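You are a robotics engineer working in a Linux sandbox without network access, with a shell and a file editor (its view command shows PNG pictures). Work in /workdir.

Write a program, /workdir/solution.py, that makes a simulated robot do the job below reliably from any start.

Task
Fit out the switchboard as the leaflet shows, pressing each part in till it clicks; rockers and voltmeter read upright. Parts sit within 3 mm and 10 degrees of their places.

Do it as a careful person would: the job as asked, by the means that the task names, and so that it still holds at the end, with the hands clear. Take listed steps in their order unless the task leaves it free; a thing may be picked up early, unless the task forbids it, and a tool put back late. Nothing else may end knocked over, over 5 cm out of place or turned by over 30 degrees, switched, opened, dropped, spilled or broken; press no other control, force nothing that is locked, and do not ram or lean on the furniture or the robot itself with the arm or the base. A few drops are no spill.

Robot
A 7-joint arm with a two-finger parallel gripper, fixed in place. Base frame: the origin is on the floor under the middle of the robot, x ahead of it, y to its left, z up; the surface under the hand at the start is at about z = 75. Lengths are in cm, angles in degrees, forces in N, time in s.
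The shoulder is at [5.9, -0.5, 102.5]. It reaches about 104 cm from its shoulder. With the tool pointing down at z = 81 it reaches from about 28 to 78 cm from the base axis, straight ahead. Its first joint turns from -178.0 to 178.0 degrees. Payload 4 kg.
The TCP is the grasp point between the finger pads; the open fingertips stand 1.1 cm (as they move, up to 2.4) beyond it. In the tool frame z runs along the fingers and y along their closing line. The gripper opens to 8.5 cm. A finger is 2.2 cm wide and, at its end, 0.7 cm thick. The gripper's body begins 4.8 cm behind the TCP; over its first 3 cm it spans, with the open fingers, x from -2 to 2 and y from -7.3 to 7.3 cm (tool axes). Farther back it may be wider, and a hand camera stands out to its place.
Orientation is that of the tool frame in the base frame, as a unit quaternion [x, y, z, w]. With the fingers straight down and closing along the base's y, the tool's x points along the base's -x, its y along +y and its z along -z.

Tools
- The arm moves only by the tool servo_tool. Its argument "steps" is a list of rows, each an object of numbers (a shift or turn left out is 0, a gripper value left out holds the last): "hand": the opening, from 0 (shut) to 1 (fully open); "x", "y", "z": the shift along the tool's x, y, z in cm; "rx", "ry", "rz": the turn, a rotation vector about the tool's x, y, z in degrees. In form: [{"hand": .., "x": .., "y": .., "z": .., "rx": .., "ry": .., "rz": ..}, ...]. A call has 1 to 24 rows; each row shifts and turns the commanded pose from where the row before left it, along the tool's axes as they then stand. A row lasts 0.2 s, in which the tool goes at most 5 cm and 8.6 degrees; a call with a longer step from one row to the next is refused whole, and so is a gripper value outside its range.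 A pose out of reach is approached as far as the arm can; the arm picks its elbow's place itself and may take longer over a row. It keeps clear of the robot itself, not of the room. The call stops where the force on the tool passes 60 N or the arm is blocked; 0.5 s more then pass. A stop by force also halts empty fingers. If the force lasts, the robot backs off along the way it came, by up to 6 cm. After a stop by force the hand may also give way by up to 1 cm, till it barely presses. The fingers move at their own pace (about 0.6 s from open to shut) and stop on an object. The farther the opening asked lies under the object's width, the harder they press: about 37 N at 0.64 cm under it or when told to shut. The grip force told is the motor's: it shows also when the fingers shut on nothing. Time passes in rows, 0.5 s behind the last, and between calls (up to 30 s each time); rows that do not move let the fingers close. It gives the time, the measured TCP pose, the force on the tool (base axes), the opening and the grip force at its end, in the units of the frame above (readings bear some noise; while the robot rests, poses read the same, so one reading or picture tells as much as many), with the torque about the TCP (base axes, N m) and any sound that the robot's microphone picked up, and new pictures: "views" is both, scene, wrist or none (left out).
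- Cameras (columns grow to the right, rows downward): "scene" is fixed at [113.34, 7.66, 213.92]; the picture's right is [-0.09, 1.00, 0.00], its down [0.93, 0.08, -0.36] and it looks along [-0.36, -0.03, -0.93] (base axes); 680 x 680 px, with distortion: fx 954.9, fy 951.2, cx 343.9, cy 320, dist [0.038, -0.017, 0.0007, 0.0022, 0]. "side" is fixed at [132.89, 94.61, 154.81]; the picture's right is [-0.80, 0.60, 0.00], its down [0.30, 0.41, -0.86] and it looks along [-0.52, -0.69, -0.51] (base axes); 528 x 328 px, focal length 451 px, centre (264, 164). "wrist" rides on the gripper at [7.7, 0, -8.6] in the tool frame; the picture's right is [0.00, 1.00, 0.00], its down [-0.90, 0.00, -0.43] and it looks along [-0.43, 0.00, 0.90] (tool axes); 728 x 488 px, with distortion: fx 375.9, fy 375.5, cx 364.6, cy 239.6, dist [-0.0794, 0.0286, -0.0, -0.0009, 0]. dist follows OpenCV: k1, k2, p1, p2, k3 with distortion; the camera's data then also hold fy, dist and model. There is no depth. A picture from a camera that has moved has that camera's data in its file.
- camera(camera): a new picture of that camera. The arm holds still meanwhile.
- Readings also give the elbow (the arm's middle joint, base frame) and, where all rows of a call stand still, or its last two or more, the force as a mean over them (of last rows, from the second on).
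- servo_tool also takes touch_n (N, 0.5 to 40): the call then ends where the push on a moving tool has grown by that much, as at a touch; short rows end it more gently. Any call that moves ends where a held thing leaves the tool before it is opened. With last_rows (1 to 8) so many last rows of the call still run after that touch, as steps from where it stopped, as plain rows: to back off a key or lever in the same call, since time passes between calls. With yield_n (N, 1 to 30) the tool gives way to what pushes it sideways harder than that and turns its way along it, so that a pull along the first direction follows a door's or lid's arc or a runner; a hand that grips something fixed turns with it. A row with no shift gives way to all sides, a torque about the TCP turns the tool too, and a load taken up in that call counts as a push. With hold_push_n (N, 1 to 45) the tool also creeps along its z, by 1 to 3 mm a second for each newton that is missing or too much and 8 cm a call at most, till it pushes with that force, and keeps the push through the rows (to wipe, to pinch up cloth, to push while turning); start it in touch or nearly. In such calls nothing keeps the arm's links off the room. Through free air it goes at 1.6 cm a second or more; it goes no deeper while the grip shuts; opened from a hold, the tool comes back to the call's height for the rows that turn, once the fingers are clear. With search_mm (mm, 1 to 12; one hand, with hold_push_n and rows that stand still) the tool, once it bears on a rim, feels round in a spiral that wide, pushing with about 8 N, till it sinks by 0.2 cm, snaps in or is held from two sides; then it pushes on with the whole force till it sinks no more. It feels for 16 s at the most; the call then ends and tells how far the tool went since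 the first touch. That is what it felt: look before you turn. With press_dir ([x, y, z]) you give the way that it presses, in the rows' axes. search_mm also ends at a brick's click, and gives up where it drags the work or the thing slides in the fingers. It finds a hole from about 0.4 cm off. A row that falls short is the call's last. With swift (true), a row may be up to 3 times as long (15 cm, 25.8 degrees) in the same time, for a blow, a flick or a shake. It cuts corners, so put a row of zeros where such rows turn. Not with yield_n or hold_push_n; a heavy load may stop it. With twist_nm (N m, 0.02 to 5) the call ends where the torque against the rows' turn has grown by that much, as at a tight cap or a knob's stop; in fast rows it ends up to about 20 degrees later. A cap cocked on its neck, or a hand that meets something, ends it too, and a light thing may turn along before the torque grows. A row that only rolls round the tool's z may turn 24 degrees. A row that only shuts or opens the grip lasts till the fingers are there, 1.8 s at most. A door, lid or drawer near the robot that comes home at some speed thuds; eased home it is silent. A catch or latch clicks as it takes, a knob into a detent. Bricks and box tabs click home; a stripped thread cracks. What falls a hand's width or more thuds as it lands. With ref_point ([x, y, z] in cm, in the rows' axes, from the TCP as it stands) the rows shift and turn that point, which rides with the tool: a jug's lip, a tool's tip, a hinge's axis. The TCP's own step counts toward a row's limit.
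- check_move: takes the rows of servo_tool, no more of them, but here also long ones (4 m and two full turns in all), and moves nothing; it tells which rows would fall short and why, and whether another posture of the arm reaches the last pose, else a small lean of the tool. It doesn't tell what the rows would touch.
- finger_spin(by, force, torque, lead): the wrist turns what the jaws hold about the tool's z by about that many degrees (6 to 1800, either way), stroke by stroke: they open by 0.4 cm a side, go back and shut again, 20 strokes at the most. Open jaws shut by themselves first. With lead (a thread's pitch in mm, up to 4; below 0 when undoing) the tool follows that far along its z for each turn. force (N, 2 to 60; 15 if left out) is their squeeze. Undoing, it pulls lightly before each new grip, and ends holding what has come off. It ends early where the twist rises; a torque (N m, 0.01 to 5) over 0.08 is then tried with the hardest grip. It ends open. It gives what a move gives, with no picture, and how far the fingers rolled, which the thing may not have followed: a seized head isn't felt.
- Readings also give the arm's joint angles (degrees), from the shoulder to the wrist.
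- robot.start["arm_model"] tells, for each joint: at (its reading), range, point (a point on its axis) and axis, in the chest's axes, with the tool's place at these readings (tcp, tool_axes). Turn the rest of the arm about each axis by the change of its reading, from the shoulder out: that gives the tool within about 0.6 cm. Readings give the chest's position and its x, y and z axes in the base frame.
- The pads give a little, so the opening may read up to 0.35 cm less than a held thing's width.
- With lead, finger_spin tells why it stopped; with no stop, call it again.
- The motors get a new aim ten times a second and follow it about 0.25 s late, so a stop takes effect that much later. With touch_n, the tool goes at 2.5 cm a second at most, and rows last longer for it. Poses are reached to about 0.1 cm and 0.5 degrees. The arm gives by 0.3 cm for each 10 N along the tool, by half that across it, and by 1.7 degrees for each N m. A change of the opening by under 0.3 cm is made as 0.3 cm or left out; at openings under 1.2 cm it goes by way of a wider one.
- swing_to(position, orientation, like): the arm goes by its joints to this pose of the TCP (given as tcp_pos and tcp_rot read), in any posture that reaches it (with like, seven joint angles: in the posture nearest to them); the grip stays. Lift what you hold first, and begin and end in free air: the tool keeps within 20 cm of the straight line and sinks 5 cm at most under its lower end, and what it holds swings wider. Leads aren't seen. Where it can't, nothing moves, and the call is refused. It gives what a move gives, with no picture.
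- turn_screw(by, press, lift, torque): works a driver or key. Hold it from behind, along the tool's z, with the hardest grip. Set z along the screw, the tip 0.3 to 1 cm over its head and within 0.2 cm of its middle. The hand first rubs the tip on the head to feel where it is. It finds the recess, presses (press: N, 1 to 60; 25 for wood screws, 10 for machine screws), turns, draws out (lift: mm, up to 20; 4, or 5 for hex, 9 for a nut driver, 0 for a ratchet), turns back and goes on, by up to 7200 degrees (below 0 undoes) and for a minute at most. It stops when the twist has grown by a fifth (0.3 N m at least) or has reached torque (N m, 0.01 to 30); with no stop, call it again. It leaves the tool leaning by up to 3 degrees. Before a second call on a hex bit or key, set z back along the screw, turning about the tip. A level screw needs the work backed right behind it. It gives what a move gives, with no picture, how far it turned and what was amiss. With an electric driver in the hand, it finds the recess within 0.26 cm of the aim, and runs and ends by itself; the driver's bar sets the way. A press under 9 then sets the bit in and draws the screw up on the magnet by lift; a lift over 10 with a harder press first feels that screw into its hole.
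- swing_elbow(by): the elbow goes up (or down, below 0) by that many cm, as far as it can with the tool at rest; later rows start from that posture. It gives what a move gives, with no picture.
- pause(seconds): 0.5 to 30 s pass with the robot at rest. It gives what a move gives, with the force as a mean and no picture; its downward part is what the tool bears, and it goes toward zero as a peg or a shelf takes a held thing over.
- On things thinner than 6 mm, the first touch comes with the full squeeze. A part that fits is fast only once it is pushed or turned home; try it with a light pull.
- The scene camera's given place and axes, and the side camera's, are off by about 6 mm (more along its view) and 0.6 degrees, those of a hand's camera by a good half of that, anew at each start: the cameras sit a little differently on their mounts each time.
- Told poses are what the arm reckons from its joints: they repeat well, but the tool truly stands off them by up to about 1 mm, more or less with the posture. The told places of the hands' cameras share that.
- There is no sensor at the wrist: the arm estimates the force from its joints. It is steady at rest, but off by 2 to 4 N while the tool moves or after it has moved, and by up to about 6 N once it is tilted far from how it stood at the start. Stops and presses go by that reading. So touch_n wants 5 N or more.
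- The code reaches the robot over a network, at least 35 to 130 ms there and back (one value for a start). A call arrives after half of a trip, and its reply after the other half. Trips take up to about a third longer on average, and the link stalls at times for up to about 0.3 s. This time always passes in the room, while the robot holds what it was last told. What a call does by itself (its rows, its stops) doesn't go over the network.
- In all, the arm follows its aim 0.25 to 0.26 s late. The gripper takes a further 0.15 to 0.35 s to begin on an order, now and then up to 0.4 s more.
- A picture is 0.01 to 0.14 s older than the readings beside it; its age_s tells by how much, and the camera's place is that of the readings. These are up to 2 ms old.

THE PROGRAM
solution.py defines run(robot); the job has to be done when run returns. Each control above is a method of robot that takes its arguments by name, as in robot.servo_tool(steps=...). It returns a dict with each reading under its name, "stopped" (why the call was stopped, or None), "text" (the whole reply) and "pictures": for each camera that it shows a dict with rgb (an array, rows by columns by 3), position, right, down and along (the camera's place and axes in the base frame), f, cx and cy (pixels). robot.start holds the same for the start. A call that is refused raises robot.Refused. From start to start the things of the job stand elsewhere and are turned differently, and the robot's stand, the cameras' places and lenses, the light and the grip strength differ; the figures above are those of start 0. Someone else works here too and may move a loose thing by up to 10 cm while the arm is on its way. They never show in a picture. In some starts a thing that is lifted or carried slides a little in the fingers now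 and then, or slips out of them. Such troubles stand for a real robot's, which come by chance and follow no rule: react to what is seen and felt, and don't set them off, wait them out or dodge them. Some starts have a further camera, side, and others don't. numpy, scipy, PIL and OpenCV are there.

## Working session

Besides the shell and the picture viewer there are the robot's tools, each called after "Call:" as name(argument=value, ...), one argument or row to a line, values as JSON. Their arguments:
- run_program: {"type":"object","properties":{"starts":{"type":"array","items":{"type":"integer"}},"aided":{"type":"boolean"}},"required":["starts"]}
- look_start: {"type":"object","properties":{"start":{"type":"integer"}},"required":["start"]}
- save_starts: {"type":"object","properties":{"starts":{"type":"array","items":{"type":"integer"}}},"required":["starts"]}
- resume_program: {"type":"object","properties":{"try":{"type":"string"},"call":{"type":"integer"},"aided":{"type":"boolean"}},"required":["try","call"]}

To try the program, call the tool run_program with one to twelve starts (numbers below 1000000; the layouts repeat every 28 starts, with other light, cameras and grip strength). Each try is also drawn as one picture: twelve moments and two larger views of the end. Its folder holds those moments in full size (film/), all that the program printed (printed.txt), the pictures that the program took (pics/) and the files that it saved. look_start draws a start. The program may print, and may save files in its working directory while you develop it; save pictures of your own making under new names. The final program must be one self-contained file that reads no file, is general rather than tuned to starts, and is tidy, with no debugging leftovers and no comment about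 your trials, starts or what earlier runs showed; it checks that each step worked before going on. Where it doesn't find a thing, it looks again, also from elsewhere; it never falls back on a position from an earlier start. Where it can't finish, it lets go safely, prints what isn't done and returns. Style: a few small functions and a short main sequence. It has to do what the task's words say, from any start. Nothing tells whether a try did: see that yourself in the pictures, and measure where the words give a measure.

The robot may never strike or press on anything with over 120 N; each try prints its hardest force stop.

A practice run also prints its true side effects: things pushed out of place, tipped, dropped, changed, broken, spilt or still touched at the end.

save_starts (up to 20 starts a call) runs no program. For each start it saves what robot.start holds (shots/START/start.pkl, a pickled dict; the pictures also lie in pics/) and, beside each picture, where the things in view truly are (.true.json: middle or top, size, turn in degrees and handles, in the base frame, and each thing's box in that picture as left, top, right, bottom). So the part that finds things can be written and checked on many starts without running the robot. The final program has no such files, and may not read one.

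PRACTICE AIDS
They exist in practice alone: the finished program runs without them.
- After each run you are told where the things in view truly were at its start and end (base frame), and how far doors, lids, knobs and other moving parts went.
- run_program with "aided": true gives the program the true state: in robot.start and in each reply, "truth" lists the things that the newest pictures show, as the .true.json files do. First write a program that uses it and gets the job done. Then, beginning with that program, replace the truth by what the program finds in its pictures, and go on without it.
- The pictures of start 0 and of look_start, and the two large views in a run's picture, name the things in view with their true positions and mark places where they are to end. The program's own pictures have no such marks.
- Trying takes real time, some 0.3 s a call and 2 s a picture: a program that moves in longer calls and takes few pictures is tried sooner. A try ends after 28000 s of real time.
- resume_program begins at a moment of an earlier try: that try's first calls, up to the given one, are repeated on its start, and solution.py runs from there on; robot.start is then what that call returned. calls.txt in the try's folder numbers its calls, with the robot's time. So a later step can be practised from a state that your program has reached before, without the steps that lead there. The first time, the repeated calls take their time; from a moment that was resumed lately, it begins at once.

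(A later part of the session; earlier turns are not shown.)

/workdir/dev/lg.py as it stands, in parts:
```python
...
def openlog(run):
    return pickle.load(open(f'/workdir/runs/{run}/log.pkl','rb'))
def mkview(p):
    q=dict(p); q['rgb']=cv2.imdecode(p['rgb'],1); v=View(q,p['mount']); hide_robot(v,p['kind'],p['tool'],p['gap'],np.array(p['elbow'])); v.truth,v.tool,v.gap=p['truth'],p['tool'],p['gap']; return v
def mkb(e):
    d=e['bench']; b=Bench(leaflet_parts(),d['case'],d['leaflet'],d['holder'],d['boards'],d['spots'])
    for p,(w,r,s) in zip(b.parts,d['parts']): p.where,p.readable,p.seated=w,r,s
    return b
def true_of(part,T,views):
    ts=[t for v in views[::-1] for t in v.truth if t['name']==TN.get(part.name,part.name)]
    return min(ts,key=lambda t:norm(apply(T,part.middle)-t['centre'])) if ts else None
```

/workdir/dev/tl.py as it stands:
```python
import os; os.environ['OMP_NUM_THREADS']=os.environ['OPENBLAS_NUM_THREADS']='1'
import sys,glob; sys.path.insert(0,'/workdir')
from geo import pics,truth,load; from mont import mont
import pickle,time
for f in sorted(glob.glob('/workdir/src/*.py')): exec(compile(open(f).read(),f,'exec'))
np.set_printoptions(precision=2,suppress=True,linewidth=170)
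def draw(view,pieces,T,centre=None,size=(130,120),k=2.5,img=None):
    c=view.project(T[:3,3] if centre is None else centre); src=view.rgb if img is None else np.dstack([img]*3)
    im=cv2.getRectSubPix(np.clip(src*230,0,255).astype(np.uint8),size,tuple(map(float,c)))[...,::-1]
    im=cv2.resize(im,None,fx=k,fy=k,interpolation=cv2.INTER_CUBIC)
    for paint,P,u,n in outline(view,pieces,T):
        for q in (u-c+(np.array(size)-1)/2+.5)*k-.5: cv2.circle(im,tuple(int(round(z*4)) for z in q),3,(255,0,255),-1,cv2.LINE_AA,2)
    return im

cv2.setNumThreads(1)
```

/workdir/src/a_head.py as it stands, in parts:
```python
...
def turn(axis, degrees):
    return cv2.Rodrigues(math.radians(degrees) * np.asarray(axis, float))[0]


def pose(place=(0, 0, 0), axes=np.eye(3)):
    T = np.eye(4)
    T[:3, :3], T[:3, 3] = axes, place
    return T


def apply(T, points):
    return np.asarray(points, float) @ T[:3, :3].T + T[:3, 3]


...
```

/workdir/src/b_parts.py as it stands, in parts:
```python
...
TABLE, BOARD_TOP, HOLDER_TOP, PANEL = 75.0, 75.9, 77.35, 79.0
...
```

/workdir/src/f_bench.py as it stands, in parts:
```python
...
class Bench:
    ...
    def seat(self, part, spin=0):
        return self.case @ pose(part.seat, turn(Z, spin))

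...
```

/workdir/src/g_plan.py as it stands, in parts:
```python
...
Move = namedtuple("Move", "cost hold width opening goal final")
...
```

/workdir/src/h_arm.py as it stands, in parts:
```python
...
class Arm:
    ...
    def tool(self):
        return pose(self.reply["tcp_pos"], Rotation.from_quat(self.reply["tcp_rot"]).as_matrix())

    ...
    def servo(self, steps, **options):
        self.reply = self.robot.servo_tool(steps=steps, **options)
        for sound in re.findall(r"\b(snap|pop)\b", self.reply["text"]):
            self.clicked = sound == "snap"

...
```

Call:
run_program(
  starts=[9,10,11,12,13,15,17,19,20,22,24,27],
  aided=true,
)

```text
start 9: the program ran to its end; ended at 691 s after 427 calls; force stops 0; side effects: none; picture: runs/015_start9/film.png
truly, at the start (base frame, cm): switchboard case middle [60.8, 4.8, 77.3], turned 90.0 degrees; round voltmeter middle [58.0, -26.0, 77.4], turned 90.0 degrees; black power outlet middle [52.6, -10.9, 76.7], turned 1.0 degrees; red outlet cap middle [52.6, -25.8, 76.8], turned -152.0 degrees; green rocker middle [50.0, -19.0, 77.5], turned 90.0 degrees; white rocker middle [60.6, -19.4, 77.1], turned -160.0 degrees; blue rocker middle [46.6, -26.1, 77.1], turned 93.0 degrees; red rocker middle [69.9, -15.6, 77.1], turned -20.0 degrees; yellow rocker middle [46.1, -33.6, 77.1], turned -124.0 degrees; orange breaker middle [58.5, 35.4, 77.5], turned 90.0 degrees; orange breaker middle [58.5, 26.6, 77.5], turned 90.0 degrees; red breaker middle [58.5, 22.2, 77.5], turned 90.0 degrees; red breaker middle [58.5, 39.8, 77.5], turned 90.0 degrees; blue breaker middle [58.5, 31.0, 77.5], turned 90.0 degrees; clear breaker cover middle [44.7, 26.9, 76.9], turned 93.0 degrees; switchboard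 leaflet middle [31.1, -7.4, 88.3], turned 89.0 degrees
truly, at the end (base frame, cm): switchboard case middle [60.8, 4.8, 77.3], turned 90.0 degrees; round voltmeter middle [54.0, -0.2, 78.8], turned 91.0 degrees; black power outlet middle [54.0, 9.8, 78.8], turned 7.0 degrees; red outlet cap middle [54.0, 9.8, 80.4], turned -102.0 degrees; green rocker middle [60.4, -4.0, 78.9], turned 90.0 degrees; white rocker middle [60.4, 0.4, 78.9], turned 90.0 degrees; blue rocker middle [60.4, 4.8, 78.9], turned 90.0 degrees; red rocker middle [60.4, 9.2, 78.9], turned 90.0 degrees; yellow rocker middle [60.4, 13.6, 78.9], turned 90.0 degrees; orange breaker middle [67.2, -4.0, 79.2], turned 90.0 degrees; orange breaker middle [67.2, 0.4, 79.2], turned 90.0 degrees; red breaker middle [67.2, 4.8, 79.2], turned 90.0 degrees; red breaker middle [67.2, 9.2, 79.2], turned 90.0 degrees; blue breaker middle [67.2, 13.6, 79.2], turned 90.0 degrees; clear breaker cover middle [67.2, 4.8, 80.4], turned 90.0 degrees; breaker board middle [58.5, 30.9, 76.2], turned 90.0 degrees
truly, parts that move: trolling motor tiller turns from -35 (shut) to 35 (open) degrees: -35 at the start, -35 to -35 on the way, -35 at the end
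All parts are fitted.
t 690.6 pics 96

start 10: the program ran to its end; ended at 694 s after 438 calls; force stops 0; side effects: none; picture: runs/015_start10/film.png
truly, at the start (base frame, cm): switchboard case middle [58.3, -12.1, 77.3], turned 90.0 degrees; round voltmeter middle [70.8, -30.6, 77.4], turned 136.0 degrees; black power outlet middle [45.9, -40.3, 77.4], turned -125.0 degrees; red outlet cap middle [58.5, -35.3, 76.8], turned -47.0 degrees; green rocker middle [48.0, -33.7, 77.1], turned 128.0 degrees; white rocker middle [51.2, -47.3, 77.1], turned -137.0 degrees; blue rocker middle [43.7, -49.8, 76.5], turned 179.0 degrees; red rocker middle [49.7, -27.5, 76.5], turned 90.0 degrees; yellow rocker middle [58.1, -43.0, 77.1], turned -64.0 degrees; orange breaker middle [57.6, 20.4, 77.5], turned 88.0 degrees; orange breaker middle [57.3, 11.6, 77.5], turned 88.0 degrees; red breaker middle [57.2, 7.2, 77.5], turned 88.0 degrees; red breaker middle [57.8, 24.8, 77.5], turned 88.0 degrees; blue breaker middle [57.5, 16.0, 77.5], turned 88.0 degrees; clear breaker cover middle [49.0, 16.2, 77.3], turned 88.0 degrees; breaker board middle [57.5, 16.0, 76.2], turned 88.0 degrees
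truly, at the end (base frame, cm): switchboard case middle [58.3, -12.1, 77.3], turned 90.0 degrees; round voltmeter middle [51.6, -17.2, 78.8], turned 91.0 degrees; black power outlet middle [51.5, -7.2, 78.8], turned -95.0 degrees; red outlet cap middle [51.5, -7.2, 80.4], turned -28.0 degrees; green rocker middle [58.0, -20.9, 78.9], turned 90.0 degrees; white rocker middle [58.0, -16.5, 78.9], turned 90.0 degrees; blue rocker middle [57.9, -12.1, 78.9], turned 90.0 degrees; red rocker middle [57.9, -7.7, 78.9], turned 90.0 degrees; yellow rocker middle [57.9, -3.3, 78.9], turned 90.0 degrees; orange breaker middle [64.8, -20.9, 79.2], turned 90.0 degrees; orange breaker middle [64.8, -16.5, 79.2], turned 90.0 degrees; red breaker middle [64.7, -12.1, 79.2], turned 90.0 degrees; red breaker middle [64.7, -7.7, 79.2], turned 90.0 degrees; blue breaker middle [64.7, -3.3, 79.2], turned 91.0 degrees; clear breaker cover middle [64.7, -12.1, 80.4], turned -90.0 degrees; switchboard leaflet middle [31.8, -11.5, 88.3], turned 89.0 degrees
All parts are fitted.
t 694.5 pics 94

start 11: the program ran to its end; ended at 636 s after 410 calls; force stops 0; side effects: none; picture: runs/015_start11/film.png
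truly, at the start (base frame, cm): switchboard case middle [62.4, -6.6, 77.3], turned 89.0 degrees; round voltmeter middle [59.5, -34.5, 77.4], turned -128.0 degrees; black power outlet middle [67.2, -29.7, 77.4], turned 97.0 degrees; red outlet cap middle [61.5, -23.1, 76.4], turned 93.0 degrees; green rocker middle [45.7, -22.9, 76.8], turned 131.0 degrees; white rocker middle [69.2, -24.6, 77.1], turned -69.0 degrees; blue rocker middle [46.6, -38.0, 77.1], turned -27.0 degrees; red rocker middle [57.9, -29.0, 77.5], turned 91.0 degrees; yellow rocker middle [54.1, -45.1, 77.1], turned -86.0 degrees; orange breaker middle [57.4, 25.3, 77.5], turned 90.0 degrees; orange breaker middle [57.3, 16.5, 77.5], turned 90.0 degrees; red breaker middle [57.3, 12.1, 77.5], turned 90.0 degrees; red breaker middle [57.4, 29.7, 77.5], turned 90.0 degrees; blue breaker middle [57.3, 20.9, 77.5], turned 90.0 degrees; clear breaker cover middle [49.7, 22.5, 77.3], turned -80.0 degrees; switchboard leaflet middle [31.5, -7.5, 88.3], turned 90.0 degrees
truly, at the end (base frame, cm): switchboard case middle [62.4, -6.6, 77.3], turned 89.0 degrees; round voltmeter middle [55.5, -11.5, 78.8], turned 87.0 degrees; black power outlet middle [55.6, -1.5, 78.8], turned 164.0 degrees; red outlet cap middle [55.6, -1.5, 80.4], turned -179.0 degrees; green rocker middle [61.9, -15.4, 78.9], turned 89.0 degrees; white rocker middle [61.9, -11.0, 78.9], turned 89.0 degrees; blue rocker middle [62.0, -6.6, 78.9], turned 89.0 degrees; red rocker middle [62.0, -2.2, 78.9], turned 89.0 degrees; yellow rocker middle [62.1, 2.2, 78.9], turned 89.0 degrees; orange breaker middle [68.7, -11.1, 79.2], turned 89.0 degrees; orange breaker middle [68.7, -15.5, 79.2], turned 89.0 degrees; red breaker middle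 [68.8, -6.7, 79.2], turned 89.0 degrees; red breaker middle [68.8, -2.3, 79.2], turned 89.0 degrees; blue breaker middle [68.9, 2.1, 79.2], turned 89.0 degrees; clear breaker cover middle [68.8, -6.7, 80.4], turned 89.0 degrees; breaker board middle [57.2, 20.8, 76.2], turned 90.0 degrees
All parts are fitted.
t 636.4 pics 87

start 12: the program ran to its end; ended at 726 s after 455 calls; force stops 0; side effects: none; picture: runs/015_start12/film.png
truly, at the start (base frame, cm): switchboard case middle [64.3, -2.9, 77.3], turned -101.0 degrees; round voltmeter middle [70.7, -21.7, 77.4], turned -1.0 degrees; black power outlet middle [65.5, -35.0, 77.4], turned 90.0 degrees; red outlet cap middle [65.0, -22.9, 76.8], turned 66.0 degrees; green rocker middle [59.8, -30.0, 77.1], turned 14.0 degrees; white rocker middle [43.7, -38.2, 76.8], turned -134.0 degrees; blue rocker middle [55.1, -36.6, 77.1], turned 126.0 degrees; red rocker middle [49.2, -29.6, 77.1], turned -98.0 degrees; yellow rocker middle [45.6, -16.8, 76.5], turned 106.0 degrees; orange breaker middle [57.7, 30.7, 77.5], turned 88.0 degrees; orange breaker middle [57.3, 21.9, 77.5], turned 88.0 degrees; red breaker middle [57.1, 17.5, 77.5], turned 88.0 degrees; red breaker middle [57.8, 35.1, 77.5], turned 88.0 degrees; blue breaker middle [57.5, 26.3, 77.5], turned 88.0 degrees; clear breaker cover middle [44.9, 35.1, 76.8], turned 70.0 degrees; switchboard leaflet middle [31.5, -2.5, 88.3], turned 90.0 degrees
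truly, at the end (base frame, cm): switchboard case middle [64.3, -2.9, 77.3], turned -101.0 degrees; round voltmeter middle [71.9, 0.7, 78.8], turned -103.0 degrees; black power outlet middle [70.0, -9.1, 78.8], turned 114.0 degrees; red outlet cap middle [70.0, -9.1, 80.4], turned 72.0 degrees; green rocker middle [66.4, 5.7, 78.9], turned -101.0 degrees; white rocker middle [65.5, 1.4, 78.9], turned -101.0 degrees; blue rocker middle [64.7, -3.0, 78.9], turned -101.0 degrees; red rocker middle [63.8, -7.3, 78.9], turned -101.0 degrees; yellow rocker middle [63.0, -11.6, 78.9], turned -102.0 degrees; orange breaker middle [59.7, 7.0, 79.2], turned -101.0 degrees; orange breaker middle [58.8, 2.7, 79.2], turned -101.0 degrees; red breaker middle [57.1, -6.0, 79.2], turned -101.0 degrees; red breaker middle [58.0, -1.6, 79.2], turned -101.0 degrees; blue breaker middle [56.3, -10.3, 79.2], turned -101.0 degrees; clear breaker cover middle [58.0, -1.6, 80.4], turned 79.0 degrees; switchboard leaflet middle [31.5, -2.5, 88.3], turned 90.0 degrees
All parts are fitted.
t 725.8 pics 93

start 13: the program ran to its end; ended at 586 s after 367 calls; force stops 0; side effects: none; picture: runs/015_start13/film.png
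truly, at the start (base frame, cm): switchboard case middle [44.9, -48.4, 77.3], turned 45.0 degrees; round voltmeter middle [13.4, -66.1, 77.4], turned 140.0 degrees; black power outlet middle [24.3, -66.2, 77.4], turned -57.0 degrees; red outlet cap middle [30.8, -68.9, 76.8], turned 45.0 degrees; green rocker middle [32.3, -60.4, 77.1], turned -168.0 degrees; white rocker middle [17.2, -72.1, 77.1], turned -142.0 degrees; blue rocker middle [28.0, -53.0, 76.8], turned 18.0 degrees; red rocker middle [16.7, -60.6, 77.1], turned 147.0 degrees; yellow rocker middle [38.9, -71.1, 76.8], turned -25.0 degrees; orange breaker middle [65.5, -24.0, 77.5], turned 45.0 degrees; orange breaker middle [59.3, -30.3, 77.5], turned 45.0 degrees; red breaker middle [56.2, -33.4, 77.5], turned 45.0 degrees; red breaker middle [68.6, -20.9, 77.5], turned 45.0 degrees; blue breaker middle [62.4, -27.2, 77.5], turned 45.0 degrees; clear breaker cover middle [60.9, -12.0, 77.3], turned -158.0 degrees; breaker board middle [62.4, -27.2, 76.2], turned 45.0 degrees
truly, at the end (base frame, cm): switchboard case middle [44.9, -48.4, 77.3], turned 45.0 degrees; round voltmeter middle [36.6, -47.2, 78.8], turned 46.0 degrees; black power outlet middle [43.7, -40.1, 78.8], turned -28.0 degrees; red outlet cap middle [43.7, -40.1, 80.4], turned 75.0 degrees; green rocker middle [38.4, -54.4, 78.9], turned 45.0 degrees; white rocker middle [41.5, -51.3, 78.9], turned 45.0 degrees; blue rocker middle [44.6, -48.1, 78.9], turned 45.0 degrees; red rocker middle [47.8, -45.0, 78.9], turned 45.0 degrees; yellow rocker middle [50.9, -41.9, 78.9], turned 44.0 degrees; orange breaker middle [43.2, -59.2, 79.2], turned 45.0 degrees; orange breaker middle [46.3, -56.1, 79.2], turned 45.0 degrees; red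 breaker middle [52.6, -49.8, 79.2], turned 45.0 degrees; red breaker middle [49.5, -53.0, 79.2], turned 45.0 degrees; blue breaker middle [55.7, -46.7, 79.2], turned 45.0 degrees; clear breaker cover middle [49.5, -53.0, 80.4], turned 45.0 degrees; breaker board middle [62.4, -27.2, 76.2], turned 45.0 degrees
All parts are fitted.
t 585.5 pics 79

start 15: the program ran to its end; ended at 689 s after 440 calls; force stops 0; side effects: none; picture: runs/015_start15/film.png
truly, at the start (base frame, cm): switchboard case middle [67.1, -6.2, 77.3], turned -164.0 degrees; round voltmeter middle [61.3, -36.5, 77.4], turned 146.0 degrees; black power outlet middle [48.9, -22.4, 76.7], turned -178.0 degrees; red outlet cap middle [66.8, -33.5, 76.8], turned 91.0 degrees; green rocker middle [51.4, -32.2, 77.1], turned 25.0 degrees; white rocker middle [59.6, -44.7, 77.5], turned 91.0 degrees; blue rocker middle [59.8, -24.6, 76.8], turned 91.0 degrees; red rocker middle [72.3, -29.2, 77.1], turned 66.0 degrees; yellow rocker middle [48.1, -40.9, 77.1], turned 127.0 degrees; orange breaker middle [58.5, 25.4, 77.5], turned 90.0 degrees; orange breaker middle [58.5, 16.6, 77.5], turned 90.0 degrees; red breaker middle [58.5, 12.2, 77.5], turned 90.0 degrees; red breaker middle [58.5, 29.8, 77.5], turned 90.0 degrees; blue breaker middle [58.5, 21.0, 77.5], turned 90.0 degrees; clear breaker cover middle [48.8, 24.0, 77.3], turned -113.0 degrees; switchboard leaflet middle [31.5, -7.5, 88.3], turned 90.0 degrees
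truly, at the end (base frame, cm): switchboard case middle [67.1, -6.2, 77.3], turned -164.0 degrees; round voltmeter middle [73.8, -11.3, 78.8], turned -162.0 degrees; black power outlet middle [64.2, -14.1, 78.8], turned 31.0 degrees; red outlet cap middle [64.2, -14.1, 80.4], turned 111.0 degrees; green rocker middle [75.7, -4.1, 78.9], turned -164.0 degrees; white rocker middle [71.4, -5.4, 78.9], turned -164.0 degrees; blue rocker middle [67.2, -6.6, 78.9], turned -164.0 degrees; red rocker middle [63.0, -7.8, 78.9], turned -165.0 degrees; yellow rocker middle [58.7, -9.0, 78.9], turned -164.0 degrees; orange breaker middle [69.5, 1.2, 79.2], turned -164.0 degrees; orange breaker middle [73.8, 2.4, 79.2], turned -164.0 degrees; red breaker middle [65.3, 0.0, 79.2], turned -164.0 degrees; red breaker middle [61.1, -1.3, 79.2], turned -164.0 degrees; blue breaker middle [56.9, -2.5, 79.2], turned -165.0 degrees; clear breaker cover middle [65.3, 0.0, 80.4], turned -164.0 degrees; breaker board middle [58.3, 20.9, 76.2], turned 90.0 degrees
yellow rocker: it slipped out
All parts are fitted.
t 689.3 pics 92

start 17: the program ran to its end; ended at 707 s after 465 calls; force stops 0; side effects: none; picture: runs/015_start17/film.png
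truly, at the start (base frame, cm): switchboard case middle [48.5, -52.0, 77.3], turned 45.0 degrees; round voltmeter middle [19.1, -66.9, 77.4], turned -177.0 degrees; black power outlet middle [28.5, -79.4, 77.4], turned 45.0 degrees; red outlet cap middle [33.4, -65.2, 76.8], turned -64.0 degrees; green rocker middle [31.1, -59.8, 77.1], turned -20.0 degrees; white rocker middle [21.1, -76.2, 77.5], turned 45.0 degrees; blue rocker middle [11.9, -68.4, 77.1], turned -109.0 degrees; red rocker middle [30.0, -51.4, 76.2], turned 151.0 degrees; yellow rocker middle [39.2, -67.9, 77.1], turned -159.0 degrees; orange breaker middle [68.2, -27.1, 77.5], turned 46.0 degrees; orange breaker middle [62.1, -33.4, 77.5], turned 46.0 degrees; red breaker middle [59.0, -36.6, 77.5], turned 46.0 degrees; red breaker middle [71.3, -24.0, 77.5], turned 46.0 degrees; blue breaker middle [65.2, -30.3, 77.5], turned 46.0 degrees; clear breaker cover middle [59.1, -24.3, 77.3], turned 46.0 degrees; switchboard leaflet middle [30.3, -28.9, 88.3], turned 44.0 degrees
truly, at the end (base frame, cm): switchboard case middle [48.5, -52.0, 77.3], turned 45.0 degrees; round voltmeter middle [40.1, -50.7, 78.8], turned 47.0 degrees; black power outlet middle [47.2, -43.6, 78.8], turned 63.0 degrees; red outlet cap middle [47.2, -43.6, 80.4], turned -49.0 degrees; green rocker middle [42.0, -57.9, 78.9], turned 45.0 degrees; white rocker middle [45.1, -54.8, 78.9], turned 45.0 degrees; blue rocker middle [48.2, -51.7, 78.9], turned 44.0 degrees; red rocker middle [51.3, -48.6, 78.9], turned 45.0 degrees; yellow rocker middle [54.4, -45.5, 78.9], turned 45.0 degrees; orange breaker middle [49.9, -59.6, 79.2], turned 45.0 degrees; orange breaker middle [46.8, -62.7, 79.2], turned 45.0 degrees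; red breaker middle [56.1, -53.4, 79.2], turned 45.0 degrees; red breaker middle [53.0, -56.5, 79.2], turned 45.0 degrees; blue breaker middle [59.2, -50.3, 79.2], turned 45.0 degrees; clear breaker cover middle [59.1, -24.3, 77.3], turned 46.0 degrees; breaker board middle [65.1, -30.3, 76.2], turned 46.0 degrees
cover: there is no way to take it
cover: there is no way to take it
cover: there is no way to take it
cover: there is no way to take it
cover: there is no way to take it
cover: there is no way to take it
cover: there is no way to take it
cover: there is no way to take it
Not fitted: cover
t 707.4 pics 113

start 19: the program ran to its end; ended at 820 s after 489 calls; force stops 0; side effects: none; picture: runs/015_start19/film.png
truly, at the start (base frame, cm): switchboard case middle [68.3, 9.3, 77.3], turned -88.0 degrees; round voltmeter middle [58.0, -21.0, 77.4], turned 90.0 degrees; black power outlet middle [74.4, -10.9, 76.7], turned 90.0 degrees; red outlet cap middle [66.0, -14.4, 76.8], turned -128.0 degrees; green rocker middle [51.2, -12.0, 77.1], turned -100.0 degrees; white rocker middle [56.1, -26.9, 77.1], turned 50.0 degrees; blue rocker middle [50.5, -17.3, 77.1], turned -70.0 degrees; red rocker middle [58.8, -7.1, 76.8], turned 162.0 degrees; yellow rocker middle [44.3, -27.1, 76.8], turned -164.0 degrees; orange breaker middle [57.1, 41.1, 77.5], turned 91.0 degrees; orange breaker middle [57.3, 32.3, 77.5], turned 91.0 degrees; red breaker middle [57.4, 27.9, 77.5], turned 91.0 degrees; red breaker middle [57.1, 45.5, 77.5], turned 91.0 degrees; blue breaker middle [57.2, 36.7, 77.5], turned 91.0 degrees; clear breaker cover middle [48.7, 36.5, 77.3], turned 91.0 degrees; switchboard leaflet middle [31.1, 12.4, 88.3],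 turned 89.0 degrees
truly, at the end (base frame, cm): switchboard case middle [68.3, 9.3, 77.3], turned -88.0 degrees; round voltmeter middle [75.0, 14.5, 78.8], turned -86.0 degrees; black power outlet middle [75.2, 4.5, 78.8], turned 16.0 degrees; red outlet cap middle [75.2, 4.5, 80.4], turned -120.0 degrees; green rocker middle [68.5, 18.1, 78.9], turned -88.0 degrees; white rocker middle [68.6, 13.7, 78.9], turned -88.0 degrees; blue rocker middle [68.7, 9.3, 78.9], turned -88.0 degrees; red rocker middle [68.8, 4.9, 78.9], turned -88.0 degrees; yellow rocker middle [69.0, 0.5, 78.9], turned -89.0 degrees; orange breaker middle [61.7, 17.9, 79.2], turned -89.0 degrees; orange breaker middle [61.8, 13.5, 79.2], turned -89.0 degrees; red breaker middle [61.9, 9.1, 79.2], turned -88.0 degrees; red breaker middle [62.0, 4.7, 79.2], turned -88.0 degrees; blue breaker middle [62.2, 0.3, 79.2], turned -89.0 degrees; clear breaker cover middle [61.9, 9.1, 80.4], turned 92.0 degrees; switchboard leaflet middle [31.1, 12.4, 88.3], turned 89.0 degrees
voltmeter: it did not click
All parts are fitted.
t 820.1 pics 96

start 20: the program ran to its end; ended at 670 s after 437 calls; force stops 0; side effects: none; picture: runs/015_start20/film.png
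truly, at the start (base frame, cm): switchboard case middle [62.0, 3.6, 77.3], turned 90.0 degrees; round voltmeter middle [58.0, -26.0, 77.4], turned 90.0 degrees; black power outlet middle [66.9, -15.0, 77.4], turned 79.0 degrees; red outlet cap middle [65.5, -22.0, 76.8], turned 90.0 degrees; green rocker middle [48.8, -16.5, 77.1], turned 74.0 degrees; white rocker middle [52.2, -28.5, 77.1], turned 93.0 degrees; blue rocker middle [49.9, -23.3, 77.1], turned -17.0 degrees; red rocker middle [55.5, -18.2, 77.1], turned -1.0 degrees; yellow rocker middle [51.7, -34.6, 77.1], turned -46.0 degrees; orange breaker middle [58.0, 35.3, 77.5], turned 88.0 degrees; orange breaker middle [57.8, 26.5, 77.5], turned 88.0 degrees; red breaker middle [57.7, 22.1, 77.5], turned 88.0 degrees; red breaker middle [58.2, 39.7, 77.5], turned 88.0 degrees; blue breaker middle [57.9, 30.9, 77.5], turned 88.0 degrees; clear breaker cover middle [44.6, 40.4, 76.8], turned 54.0 degrees; switchboard leaflet middle [31.4, -7.3, 88.3], turned 88.0 degrees
truly, at the end (base frame, cm): switchboard case middle [62.1, 3.6, 77.3], turned 90.0 degrees; round voltmeter middle [55.2, -1.3, 78.8], turned 92.0 degrees; black power outlet middle [55.3, 8.7, 78.8], turned 110.0 degrees; red outlet cap middle [55.3, 8.7, 80.4], turned 121.0 degrees; green rocker middle [61.6, -5.2, 78.9], turned 90.0 degrees; white rocker middle [61.6, -0.8, 78.9], turned 90.0 degrees; blue rocker middle [61.7, 3.6, 78.9], turned 90.0 degrees; red rocker middle [61.7, 8.0, 78.9], turned 90.0 degrees; yellow rocker middle [61.7, 12.4, 78.9], turned 90.0 degrees; orange breaker middle [68.4, -5.2, 79.2], turned 89.0 degrees; orange breaker middle [68.4, -0.8, 79.2], turned 90.0 degrees; red breaker middle [68.5, 3.6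, 79.2], turned 90.0 degrees; red breaker middle [68.5, 8.0, 79.2], turned 90.0 degrees; blue breaker middle [68.5, 12.4, 79.2], turned 89.0 degrees; clear breaker cover middle [68.5, 3.6, 80.4], turned 90.0 degrees; breaker board middle [57.8, 30.8, 76.2], turned 88.0 degrees
All parts are fitted.
t 669.7 pics 95

start 22: the program ran to its end; ended at 729 s after 440 calls; force stops 0; side effects: none; picture: runs/015_start22/film.png
truly, at the start (base frame, cm): switchboard case middle [42.4, -45.7, 77.3], turned -52.0 degrees; round voltmeter middle [8.7, -63.9, 77.4], turned -88.0 degrees; black power outlet middle [21.9, -75.1, 77.4], turned 37.0 degrees; red outlet cap middle [36.5, -66.3, 76.3], turned -44.0 degrees; green rocker middle [15.9, -70.0, 77.1], turned 167.0 degrees; white rocker middle [32.1, -59.2, 76.5], turned 36.0 degrees; blue rocker middle [17.9, -60.8, 77.1], turned 77.0 degrees; red rocker middle [23.0, -65.4, 77.1], turned -130.0 degrees; yellow rocker middle [25.0, -51.0, 76.6], turned 37.0 degrees; orange breaker middle [64.5, -22.5, 77.5], turned 44.0 degrees; orange breaker middle [58.2, -28.6, 77.5], turned 44.0 degrees; red breaker middle [55.0, -31.7, 77.5], turned 44.0 degrees; red breaker middle [67.7, -19.4, 77.5], turned 44.0 degrees; blue breaker middle [61.3, -25.5, 77.5], turned 44.0 degrees; clear breaker cover middle [55.4, -19.5, 77.3], turned 44.0 degrees; switchboard leaflet middle [24.1, -27.6, 88.3], turned 45.0 degrees
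truly, at the end (base frame, cm): switchboard case middle [42.4, -45.7, 77.3], turned -52.0 degrees; round voltmeter middle [44.7, -37.5, 78.8], turned -52.0 degrees; black power outlet middle [50.9, -45.5, 78.8], turned 62.0 degrees; red outlet cap middle [50.9, -45.5, 80.4], turned 111.0 degrees; green rocker middle [37.4, -38.5, 78.9], turned -52.0 degrees; white rocker middle [40.1, -41.9, 78.9], turned -52.0 degrees; blue rocker middle [42.7, -45.4, 78.9], turned -52.0 degrees; red rocker middle [45.4, -48.9, 78.9], turned -52.0 degrees; yellow rocker middle [48.1, -52.4, 78.9], turned -52.0 degrees; orange breaker middle [34.7, -46.1, 79.2], turned -52.0 degrees; orange breaker middle [32.0, -42.6, 79.2], turned -52.0 degrees; red breaker middle [37.4, -49.6, 79.2], turned -52.0 degrees; red breaker middle [40.1, -53.1, 79.2], turned -52.0 degrees; blue breaker middle [42.7, -56.5, 79.2], turned -52.0 degrees; clear breaker cover middle [37.4, -49.6, 80.4], turned -52.0 degrees; switchboard leaflet middle [24.1, -27.6, 88.3], turned 45.0 degrees
All parts are fitted.
t 729.1 pics 95

start 24: the program ran to its end; ended at 720 s after 453 calls; force stops 0; side effects: none; picture: runs/015_start24/film.png
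truly, at the start (base frame, cm): switchboard case middle [57.5, -2.1, 77.3], turned 11.0 degrees; round voltmeter middle [58.1, -40.5, 77.4], turned 125.0 degrees; black power outlet middle [63.1, -15.9, 76.7], turned 175.0 degrees; red outlet cap middle [72.3, -24.1, 76.4], turned 163.0 degrees; green rocker middle [46.3, -21.6, 77.1], turned -41.0 degrees; white rocker middle [65.4, -24.7, 77.1], turned 93.0 degrees; blue rocker middle [48.2, -31.5, 77.1], turned 127.0 degrees; red rocker middle [55.2, -21.2, 77.1], turned 68.0 degrees; yellow rocker middle [45.9, -39.7, 77.1], turned -110.0 degrees; orange breaker middle [57.0, 30.4, 77.5], turned 90.0 degrees; orange breaker middle [56.9, 21.6, 77.5], turned 90.0 degrees; red breaker middle [56.9, 17.2, 77.5], turned 90.0 degrees; red breaker middle [57.0, 34.8, 77.5], turned 90.0 degrees; blue breaker middle [56.9, 26.0, 77.5], turned 90.0 degrees; clear breaker cover middle [47.4, 32.5, 77.3], turned 75.0 degrees; switchboard leaflet middle [31.5, -2.5, 88.3], turned 90.0 degrees
truly, at the end (base frame, cm): switchboard case middle [57.5, -2.1, 77.3], turned 11.0 degrees; round voltmeter middle [51.3, 3.7, 78.8], turned 9.0 degrees; black power outlet middle [61.2, 5.6, 78.8], turned -157.0 degrees; red outlet cap middle [61.2, 5.6, 80.4], turned -61.0 degrees; green rocker middle [48.8, -3.3, 78.9], turned 11.0 degrees; white rocker middle [53.1, -2.5, 78.9], turned 11.0 degrees; blue rocker middle [57.5, -1.7, 78.9], turned 11.0 degrees; red rocker middle [61.8, -0.8, 78.9], turned 11.0 degrees; yellow rocker middle [66.1, 0.0, 78.9], turned 11.0 degrees; orange breaker middle [54.4, -9.2, 79.2], turned 11.0 degrees; orange breaker middle [50.1, -10.0, 79.2], turned 11.0 degrees; red breaker middle [56.9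, 17.2, 77.5], turned 90.0 degrees; red breaker middle [65.2, 23.5, 76.2], turned 136.0 degrees; blue breaker middle [56.9, 26.0, 77.5], turned 90.0 degrees; clear breaker cover middle [47.4, 32.5, 77.3], turned 75.0 degrees; breaker board middle [56.9, 26.0, 76.2], turned 90.0 degrees
red breaker: it slipped out
red breaker: there is no way to take it
red breaker: there is no way to take it
red breaker: there is no way to take it
red breaker: there is no way to take it
red breaker: there is no way to take it
red breaker: there is no way to take it
red breaker: there is no way to take it
Not fitted: red breaker, red breaker, blue breaker, cover
t 720.0 pics 100

start 27: the program ran to its end; ended at 689 s after 441 calls; force stops 0; side effects: none; picture: runs/015_start27/film.png
truly, at the start (base frame, cm): switchboard case middle [60.0, -8.1, 77.3], turned 91.0 degrees; round voltmeter middle [51.4, -33.6, 77.4], turned -8.0 degrees; black power outlet middle [71.4, -28.7, 77.4], turned 131.0 degrees; red outlet cap middle [45.3, -21.7, 76.0], turned -69.0 degrees; green rocker middle [50.0, -29.0, 77.5], turned 90.0 degrees; white rocker middle [59.5, -37.4, 77.1], turned 121.0 degrees; blue rocker middle [44.1, -29.6, 76.6], turned -176.0 degrees; red rocker middle [59.2, -25.7, 77.1], turned -99.0 degrees; yellow rocker middle [49.4, -39.3, 77.1], turned 10.0 degrees; orange breaker middle [57.9, 25.4, 77.5], turned 90.0 degrees; orange breaker middle [57.9, 16.6, 77.5], turned 90.0 degrees; red breaker middle [57.9, 12.2, 77.5], turned 90.0 degrees; red breaker middle [57.9, 29.8, 77.5], turned 90.0 degrees; blue breaker middle [57.9, 21.0, 77.5], turned 90.0 degrees; clear breaker cover middle [70.3, 7.8, 76.9], turned -179.0 degrees;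 breaker board middle [57.9, 21.0, 76.2], turned 90.0 degrees
truly, at the end (base frame, cm): switchboard case middle [60.1, -8.1, 77.3], turned 91.0 degrees; round voltmeter middle [53.3, -13.2, 78.8], turned 88.0 degrees; black power outlet middle [53.2, -3.2, 78.8], turned 159.0 degrees; red outlet cap middle [53.2, -3.2, 80.4], turned 6.0 degrees; green rocker middle [59.8, -17.0, 78.9], turned 91.0 degrees; white rocker middle [59.7, -12.6, 78.9], turned 91.0 degrees; blue rocker middle [59.7, -8.2, 78.9], turned 91.0 degrees; red rocker middle [59.6, -3.8, 78.9], turned 91.0 degrees; yellow rocker middle [59.5, 0.6, 78.9], turned 91.0 degrees; orange breaker middle [66.6, -16.9, 79.2], turned 91.0 degrees; orange breaker middle [66.5, -12.5, 79.2], turned 91.0 degrees; red breaker middle [66.4, -3.7, 79.2], turned 90.0 degrees; red breaker middle [66.5, -8.1, 79.2], turned 91.0 degrees; blue breaker middle [66.3, 0.7, 79.2], turned 91.0 degrees; clear breaker cover middle [66.5, -8.1, 80.4], turned 91.0 degrees; rocker board middle [58.5, -36.0, 75.4], turned 90.0 degrees
All parts are fitted.
t 688.8 pics 97
```

```bash
cd /workdir; cat dev/lg.py; grep -v '#[0-9]' runs/015_start17/trace.txt | tail -18 | cut -c1-170;  grep -v '#[0-9]' runs/015_start24/trace.txt | tail -32 | cut -c1-170; sed -n '/PLAN/,/PLAN.*outlet/p' runs/015_start19/trace.txt | head -70 | sed -e "s/servo_tool //" -e 's/el=.*j7=[-0-9]*//' | cut -c1-190
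```

```text
exec(open('/workdir/dev/tl.py').read())
TN={'voltmeter':'round voltmeter','outlet':'black power outlet','cap':'red outlet cap','cover':'clear breaker cover'}
def openlog(run):
    return pickle.load(open(f'/workdir/runs/{run}/log.pkl','rb'))
def mkview(p):
    q=dict(p); q['rgb']=cv2.imdecode(p['rgb'],1); v=View(q,p['mount']); hide_robot(v,p['kind'],p['tool'],p['gap'],np.array(p['elbow'])); v.truth,v.tool,v.gap=p['truth'],p['tool'],p['gap']; return v
def mkb(e):
    d=e['bench']; b=Bench(leaflet_parts(),d['case'],d['leaflet'],d['holder'],d['boards'],d['spots'])
    for p,(w,r,s) in zip(b.parts,d['parts']): p.where,p.readable,p.seated=w,r,s
    return b
def true_of(part,T,views):
    ts=[t for v in views[::-1] for t in v.truth if t['name']==TN.get(part.name,part.name)]
    return min(ts,key=lambda t:norm(apply(T,part.middle)-t['centre'])) if ts else None
 573.7 refit 90 [ 0.02 -0.04  0.06] tilt 0/0 yaw 45/46
 580.7 carried 91 sup 0.38 case 0.79 [0.08 0.02 0.04] tilt 0/1 yaw 45/45
 607.4 update 92 cover size 22 cpu 1.7 seen [-0.04 -0.12  0.01] tilt 0/0 yaw 46/46
 607.4 SETBACK cover <run_path>.Setback: there is no way to take it
 620.3 update 94 cover size 22 cpu 1.8 seen [-0.05 -0.11  0.01] tilt 0/0 yaw 46/46
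 620.3 SETBACK cover <run_path>.Setback: there is no way to take it
 635.7 update 96 cover size 22 cpu 1.7 seen [-0.06 -0.1   0.01] tilt 0/0 yaw 46/46
 635.7 SETBACK cover <run_path>.Setback: there is no way to take it
 648.7 update 98 cover size 22 cpu 1.6 seen [-0.04 -0.1   0.01] tilt 0/0 yaw 46/46
 648.7 SETBACK cover <run_path>.Setback: there is no way to take it
 661.4 update 100 cover size 22 cpu 1.4 seen [-0.05 -0.11  0.01] tilt 0/0 yaw 46/46
 661.4 SETBACK cover <run_path>.Setback: there is no way to take it
 675.5 update 102 cover size 22 cpu 1.5 seen [-0.05 -0.12  0.01] tilt 0/0 yaw 46/46
 675.5 SETBACK cover <run_path>.Setback: there is no way to take it
 688.2 update 104 cover size 22 cpu 1.7 seen [-0.05 -0.11  0.01] tilt 0/0 yaw 45/46
 688.2 SETBACK cover <run_path>.Setback: there is no way to take it
 702.6 update 106 cover size 22 cpu 1.6 seen [-0.04 -0.11  0.01] tilt 0/0 yaw 46/46
 702.6 SETBACK cover <run_path>.Setback: there is no way to take it
 551.9 refit 80 [0.14 0.02 0.04] tilt 0/0 yaw -121/-121
 561.5 carried 81 sup 0.50 case 0.78 [0.03 0.08 0.03] tilt 0/0 yaw 11/11
 577.8 update 82 orange breaker size 22 cpu 0.0 seen [0.07 0.04 0.06] tilt 0/0 yaw 89/90
 577.8 PLAN 83 orange breaker seat Y w2.0+1.5 tilt 0>0 readable True tip [-0.    0.    0.85] pick [56.97 21.64 80.63] place [50.14 -9.99 82.28] cpu 0.3
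 581.8 hover 84 sup 0.82 [0.07 0.04 0.06] tilt 0/0 yaw 89/90
 581.8 refit 85 [0.08 0.03 0.06] tilt 0/0 yaw 89/90
 589.6 carried 86 sup 0.26 case 0.81 [ 0.06 -0.05 -0.06] tilt 0/1 yaw 11/11
 604.5 update 87 orange breaker size 22 cpu 0.1 seen [0.01 0.04 0.06] tilt 0/0 yaw 89/90
 604.5 PLAN 88 orange breaker seat Y w2.0+1.5 tilt 0>0 readable True tip [-0.    0.    0.85] pick [57.01 30.44 80.63] place [54.46 -9.16 82.28] cpu 0.2
 608.4 hover 89 sup 0.85 [0.01 0.04 0.06] tilt 0/0 yaw 89/90
 608.4 refit 90 [0.01 0.03 0.06] tilt 0/0 yaw 89/90
 616.3 carried 91 sup 0.17 case 0.74 [0.06 0.03 0.02] tilt 0/1 yaw 11/11
 631.5 update 92 red breaker size 22 cpu 0.1 seen [0.06 0.02 0.06] tilt 0/0 yaw 89/90
 631.5 PLAN 93 red breaker seat Y w2.0+1.5 tilt 0>0 readable True tip [-0.    0.    0.85] pick [57.06 34.82 80.63] place [58.78 -8.34 82.28] cpu 0.2
 635.0 hover 94 sup 0.82 [0.06 0.02 0.06] tilt 0/0 yaw 89/90
 635.0 refit 95 [0.04 0.01 0.06] tilt 0/0 yaw 89/90
 641.6 SETBACK red breaker <run_path>.Setback: it slipped out
 648.3 update 96 red breaker size 22 cpu 0.6 seen [ 0.01 -0.04  0.05] tilt 90/90 yaw -84/136
 652.1 update 97 red breaker size 22 cpu 0.1 seen [ 0.   -0.01  0.05] tilt 90/90 yaw -107/136
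 652.1 SETBACK red breaker <run_path>.Setback: there is no way to take it
 664.4 update 99 red breaker size 22 cpu 0.1 seen [-0.01 -0.04  0.05] tilt 90/90 yaw -107/136
 664.4 SETBACK red breaker <run_path>.Setback: there is no way to take it
 673.7 update 101 red breaker size 22 cpu 0.1 seen [-0.02 -0.03  0.05] tilt 90/90 yaw -87/136
 673.7 SETBACK red breaker <run_path>.Setback: there is no way to take it
 682.9 update 103 red breaker size 22 cpu 0.1 seen [ 0.02 -0.02  0.05] tilt 90/90 yaw -112/136
 682.9 SETBACK red breaker <run_path>.Setback: there is no way to take it
 695.4 update 105 red breaker size 22 cpu 0.1 seen [-0.02 -0.02  0.05] tilt 90/90 yaw -101/136
 695.4 SETBACK red breaker <run_path>.Setback: there is no way to take it
 706.9 update 107 red breaker size 22 cpu 0.1 seen [-0.01 -0.03  0.05] tilt 90/90 yaw -111/136
 706.9 SETBACK red breaker <run_path>.Setback: there is no way to take it
 714.6 update 109 red breaker size 22 cpu 0.1 seen [ 0.02 -0.02  0.05] tilt 90/90 yaw -109/136
 714.6 SETBACK red breaker <run_path>.Setback: there is no way to take it
  57.5 PLAN 3 voltmeter seat X w3.7+1.5 tilt 0>0 readable True tip [0.   0.   0.33] pick [ 57.86 -21.05  80.3 ] place [74.86 14.41 81.64] cpu 1.2
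  61.4    #28 n=1  p=[ 54.48 -17.26  85.77] F=[-1.5  0.3  1.4] gap=5.19  
  64.4    #29 n=12  p=[ 57.26 -17.01  84.45] F=[-0.5  0.6  1.3] gap=5.25  
  67.6    #30 n=13  p=[ 57.89 -21.05  83.27] F=[0.  0.3 1.5] gap=5.19  
  69.3    #31 swing_elbow n=0 {'by': 30} p=[ 57.9  -21.05  83.31] F=[ 0.5 -0.1  0.7] gap=5.25  
  69.3 hover 4 sup 0.47 [-0.14 -0.05 -0.01] tilt 0/0 yaw 90/90
  69.3 refit 5 [-0.14 -0.05 -0.01] tilt 0/0 yaw 87/90
  71.5    #33 n=7 {'touch_n': 7} p=[ 57.84 -21.03  80.26] F=[-0.4  0.4  0.7] gap=5.19  
  73.1    #34 n=1  p=[ 57.84 -21.04  80.28] F=[-0.3  0.1  1. ] gap=3.69  
  74.1    #35 n=2  p=[ 57.8  -21.04  83.39] F=[-0.8 -0.4 -1. ] gap=3.69  
  77.2    #36 n=12  p=[69.74 -7.48 84.93] F=[-1.3 -0.8 -0.6] gap=3.69  
  80.2    #37 n=12  p=[75.   11.33 85.48] F=[0.1 0.  0.2] gap=3.69  
  81.5    #38 n=4  p=[75.06 14.33 84.47] F=[-1.  -0.3  0.8] gap=3.69  
  81.5 carried 6 sup 0.08 case 0.83 [ 0.17  0.13 -0.04] tilt 0/0 yaw -89/-86
  83.5    #40 n=6 {'touch_n': 7} p=[74.8  14.39 83.37] F=[-0.8  0.8  1.4] gap=3.69  stopped in row 6: the force on the tool changed by as much as was asked; the commanded pose now lies on th
  84.7    #41 n=3 {'touch_n': 7} p=[74.85 14.39 83.36] F=[-0.8  0.3  1.8] gap=3.69  stopped in row 3: the force on the tool changed by as much as was asked; the commanded pose now lies on th
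  86.2    #42 n=5 {'hold_push_n': 9} p=[74.9  14.4  83.36] F=[-2.   0.2  8.2] gap=3.69  
  99.0    #43 n=5 {'hold_push_n': 10, 'search_mm': 3} p=[75.48 14.78 82.69] F=[-1.1  0.5  1.1] gap=3.69  the tool went since the first touch: [0.6, 0.39, -0.65] stopped in row 5: it sank and
 100.5    #44 n=5 {'hold_push_n': 26} p=[75.48 14.79 82.67] F=[-12.   -2.   25.2] gap=3.69  
 102.1    #45 n=5 {'hold_push_n': 4} p=[75.5  14.8  82.67] F=[-2.2  0.2  3.4] gap=3.69  
 102.9    #46 n=1  p=[75.5  14.8  82.67] F=[-2.1  0.2  3.5] gap=3.69  
 104.7    #47 n=6  p=[75.55 14.76 84.4 ] F=[-0.3 -0.5 -0.5] gap=3.69  
 106.5    #48 n=7 {'touch_n': 7} p=[74.9  14.46 83.23] F=[ 0.6 -0.8  2.3] gap=3.69  stopped in row 7: the force on the tool changed by as much as was asked; the commanded pose now lies on th
 107.8    #49 n=3 {'touch_n': 7} p=[74.85 14.45 83.24] F=[ 1.  -0.4  1.3] gap=3.69  stopped in row 3: the force on the tool changed by as much as was asked; the commanded pose now lies on th
 109.3    #50 n=5 {'hold_push_n': 9} p=[74.95 14.53 83.22] F=[0.4 1.  8.3] gap=3.69  
 119.2    #51 n=5 {'hold_push_n': 10, 'search_mm': 5} p=[75.28 14.75 82.49] F=[-0.3 -0.7  1.6] gap=3.63  the tool went since the first touch: [0.31, 0.23, -0.71] stopped in row 5: it sank an
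 120.8    #52 n=5 {'hold_push_n': 33} p=[75.25 14.79 82.4 ] F=[-13.1  -3.3  29.7] gap=3.63  
 122.4    #53 n=5 {'hold_push_n': 4} p=[75.26 14.79 82.39] F=[-2.1 -1.2  4.2] gap=3.63  
 123.2    #54 n=1  p=[75.26 14.79 82.39] F=[-2.2 -1.2  4.3] gap=3.63  
 125.1    #55 n=7  p=[75.31 14.79 84.47] F=[0.3 0.8 0.9] gap=3.63  
 127.0    #56 n=6 {'touch_n': 7} p=[74.96 14.45 83.15] F=[-1.  -0.8  1.8] gap=3.63  stopped in row 6: the force on the tool changed by as much as was asked; the commanded pose now lies on th
 128.2    #57 n=3 {'touch_n': 7} p=[74.86 14.45 83.15] F=[-1.  -0.4  1.8] gap=3.63  stopped in row 3: the force on the tool changed by as much as was asked; the commanded pose now lies on th
 129.7    #58 n=5 {'hold_push_n': 9} p=[74.91 14.47 83.15] F=[-3.1 -0.3  9. ] gap=3.63  
 146.5    #59 n=5 {'hold_push_n': 10, 'search_mm': 7} p=[75.25 14.66 82.95] F=[-1.1  2.3  7.9] gap=3.63  the tool went since the first touch: [0.34, 0.2, -0.21] 
 148.1    #60 n=5 {'hold_push_n': 4} p=[75.33 14.7  82.46] F=[2.9 4.9 3. ] gap=3.63  
 148.8    #61 n=1  p=[75.32 14.7  82.45] F=[2.8 4.9 3.2] gap=3.63  
 150.8    #62 n=7  p=[75.19 14.35 84.43] F=[0.6 0.7 0.7] gap=3.63  
 150.8 SETBACK voltmeter <run_path>.Setback: it did not click
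 151.8    #63 n=2  p=[75.23 14.35 86.  ] F=[ 0.  -0.5  0.1] gap=3.63  
 154.8    #64 n=12  p=[ 59.44 -18.51  83.24] F=[-0.5 -0.1  0.8] gap=3.63  
 154.8 carried 7 sup 0.05 case 0.88 [ 0.24 -0.02 -0.17] tilt 0/7 yaw -135/-137
 157.0    #66 n=7 {'touch_n': 7} p=[ 59.51 -18.41  80.21] F=[-0.1 -0.5  1.7] gap=3.63  
 158.2    #67 n=1  p=[ 59.49 -18.52  80.22] F=[-0.1 -0.8  0.8] gap=4.92  
 159.1    #68 n=2  p=[ 59.52 -18.49  83.22] F=[-0.3 -0.8  0.6] gap=4.92  
 160.3    #69 n=1  p=[ 59.51 -18.5   83.15] F=[-0.4 -0.8  1.1] gap=8.52  
 162.7    #70 n=9  p=[ 57.27 -25.86  85.95] F=[-0.4  0.9  0.5] gap=8.52  
 164.7    #71 swing_elbow n=0 {'by': 30} p=[ 57.27 -25.85  85.92] F=[-1.   0.2  1.7] gap=8.52  
 166.4    #73 n=5  p=[ 51.96 -17.04  85.88] F=[-0.4 -0.7  0.1] gap=8.52  
 166.4 update 8 voltmeter size 22 cpu 2.1 seen [-0.15 -0.03 -0.01] tilt 0/0 yaw -5/-138
 166.4 PLAN 9 voltmeter seat X w3.7+1.5 tilt 0>0 readable True tip [ 0.   -0.    0.33] pick [ 58.95 -18.43  80.3 ] place [74.86 14.41 81.64] cpu 1.2
 171.1    #75 n=1  p=[ 51.99 -16.97  85.88] F=[-0.4 -0.8  0.4] gap=5.19  
 174.3    #76 n=13  p=[ 58.98 -18.46  83.34] F=[ 0.  -0.6  1.1] gap=5.19  
 174.3 hover 10 sup 0.54 [-0.15 -0.03 -0.01] tilt 0/0 yaw -139/-138
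 174.3 refit 11 [-0.14 -0.01 -0.01] tilt 0/0 yaw -140/-138
 176.4    #78 n=7 {'touch_n': 7} p=[ 58.9  -18.4   80.19] F=[0.1 0.3 1.8] gap=5.19  
 178.1    #79 n=1  p=[ 58.91 -18.39  80.23] F=[0.3 0.4 1.9] gap=3.63  
 179.3    #80 n=3  p=[ 58.91 -18.36  83.26] F=[0.6 0.9 0.3] gap=3.63  
 182.3    #81 n=12  p=[75.02 14.31 84.65] F=[-0.3  0.6 -0.3] gap=3.63  
 182.3 carried 12 sup 0.36 case 0.84 [-0.08 -0.09 -0.06] tilt 0/0 yaw -89/-87
 184.2    #83 n=6 {'touch_n': 7} p=[74.83 14.41 81.91] F=[-0.6  0.6  0.5] gap=3.63  
 185.8    #84 n=5 {'hold_push_n': 9} p=[74.83 14.44 81.73] F=[-4.3  0.2  9.2] gap=3.63  
 187.4    #85 n=5 {'hold_push_n': 26} p=[74.8  14.44 81.61] F=[-10.9  -1.4  24.5] gap=3.63  heard: snap 
 189.0    #86 n=5 {'hold_push_n': 4} p=[74.8  14.44 81.61] F=[-1.8  0.8  3.4] gap=3.63  
 190.1    #87 n=1  p=[74.84 14.43 81.41] F=[-0.6  0.7  0.8] gap=4.53  
 191.1    #88 n=2  p=[74.89 14.4  84.44] F=[-0.5  0.4 -0.6] gap=4.53  
 192.3    #89 n=1  p=[74.88 14.43 84.41] F=[-0.5 -0.1 -0.7] gap=8.52  
 194.5    #90 n=8  p=[69.4  -5.08 85.22] F=[ 0.4 -1.   0.7] gap=8.52  
 196.2    #92 n=5  p=[ 67.84 -15.08  85.24] F=[-0.2 -0.4  1.4] gap=8.52  
 196.2 update 13 outlet size 22 cpu 0.5 seen [-0.09  0.01  0.05] tilt 76/77 yaw -3/90
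 196.2 PLAN 14 outlet mat Y w3.7+1.5 tilt 16>7 readable True tip [ 0.29 -0.08  0.59] pick [ 75.   -10.41  78.89] place [ 59.67 -19.13  79.86] cpu 7.9
```

```bash
cd /workdir; cat > dev/t10.py <<'E'
exec(open('/workdir/dev/lg.py').read())
import glob
rows=[]
ims=[]
for run in sys.argv[1:]:
    L,P=openlog(run)
    for k,e in enumerate(L):
        if e['tag']!='carried': continue
        m=Move(*e['move'])
        if not m.final: continue
        b=mkb(e); part=b.parts[e['part']]; v=mkview(P[e['views'][0]])
        T=v.tool@inv(e['hold']); t=true_of(part,T,[v]); tc=[t for t in v.truth if t['name']=='switchboard case'][0]
        C=pose([*tc['centre'][:2],PANEL],turn(Z,tc['yaw']))
        rel=apply(T,part.middle)-b.seat(part)[:3,3]; relt=np.array(t['centre'])-apply(C,part.seat)
        er=(rel-relt)@v.tool[:3,:3]
        rows.append((run,k,part.name,er))
        if norm(er[:2])>0.22 or abs(er[2])>0.22: print(run,k,part.name,'XYZ'[abs(m.hold[:3,1]).argmax()],er,t['tilt'])
print(t,tc)
E=np.array([r[3] for r in rows]); print(len(E),E.mean(0),E.std(0))
E
python3 dev/t10.py $(ls runs | grep -E '^01[45]_')
```

```text
014_start14 39 green rocker X [-0.27  0.09 -0.03] 1
014_start14 93 orange breaker X [-0.23  0.04 -0.04] 1
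014_start14 113 cover Y [ 0.04  0.07 -0.28] 0
014_start5 111 cover Y [-0.24 -0.02  0.02] 0
014_start6 19 voltmeter X [-0.25  0.05  0.13] 1
015_start11 36 white rocker X [ 0.04  0.01 -0.42] 1
015_start12 87 red breaker X [0.25 0.01 0.04] 1
015_start12 97 blue breaker Y [-0.07 -0.17 -0.31] 1
015_start15 71 yellow rocker X [-0.1   0.03 -0.23] 0
015_start17 11 outlet X [ 0.13 -0.19  0.05] 1
015_start17 31 white rocker X [ 0.19 -0.13 -0.17] 2
015_start17 76 orange breaker X [ 0.2  -0.12 -0.01] 0
015_start19 6 voltmeter X [ 0.34 -0.1   0.04] 0
015_start19 7 voltmeter X [ 0.27 -0.19  0.17] 7
015_start19 92 red breaker X [0.24 0.01 0.02] 1
015_start19 97 red breaker Y [-0.04 -0.22 -0.13] 2
015_start19 102 blue breaker Y [-0.11 -0.2  -0.07] 1
015_start22 81 orange breaker Y [0.2  0.19 0.05] 0
015_start22 86 orange breaker Y [0.22 0.19 0.02] 0
015_start22 91 red breaker Y [0.2  0.11 0.08] 1
015_start27 91 red breaker X [-0.22 -0.04  0.03] 1
015_start9 66 yellow rocker X [ 0.25  0.05 -0.08] 0
{'name': 'clear breaker cover', 'centre': [67.3, 4.9, 83.6], 'size': [23.3, 3.8, 2.8], 'yaw': 90.0, 'tilt': 4, 'foot_top_z': [82.0, 85.1]} {'name': 'switchboard case', 'centre': [60.8, 4.8, 77.3], 'size': [25.0, 21.0, 4.7], 'yaw': 90.0, 'tilt': 0, 'foot_top_z': [75.0, 79.7]}
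207 [-0.01 -0.   -0.  ] [0.11 0.08 0.08]
```

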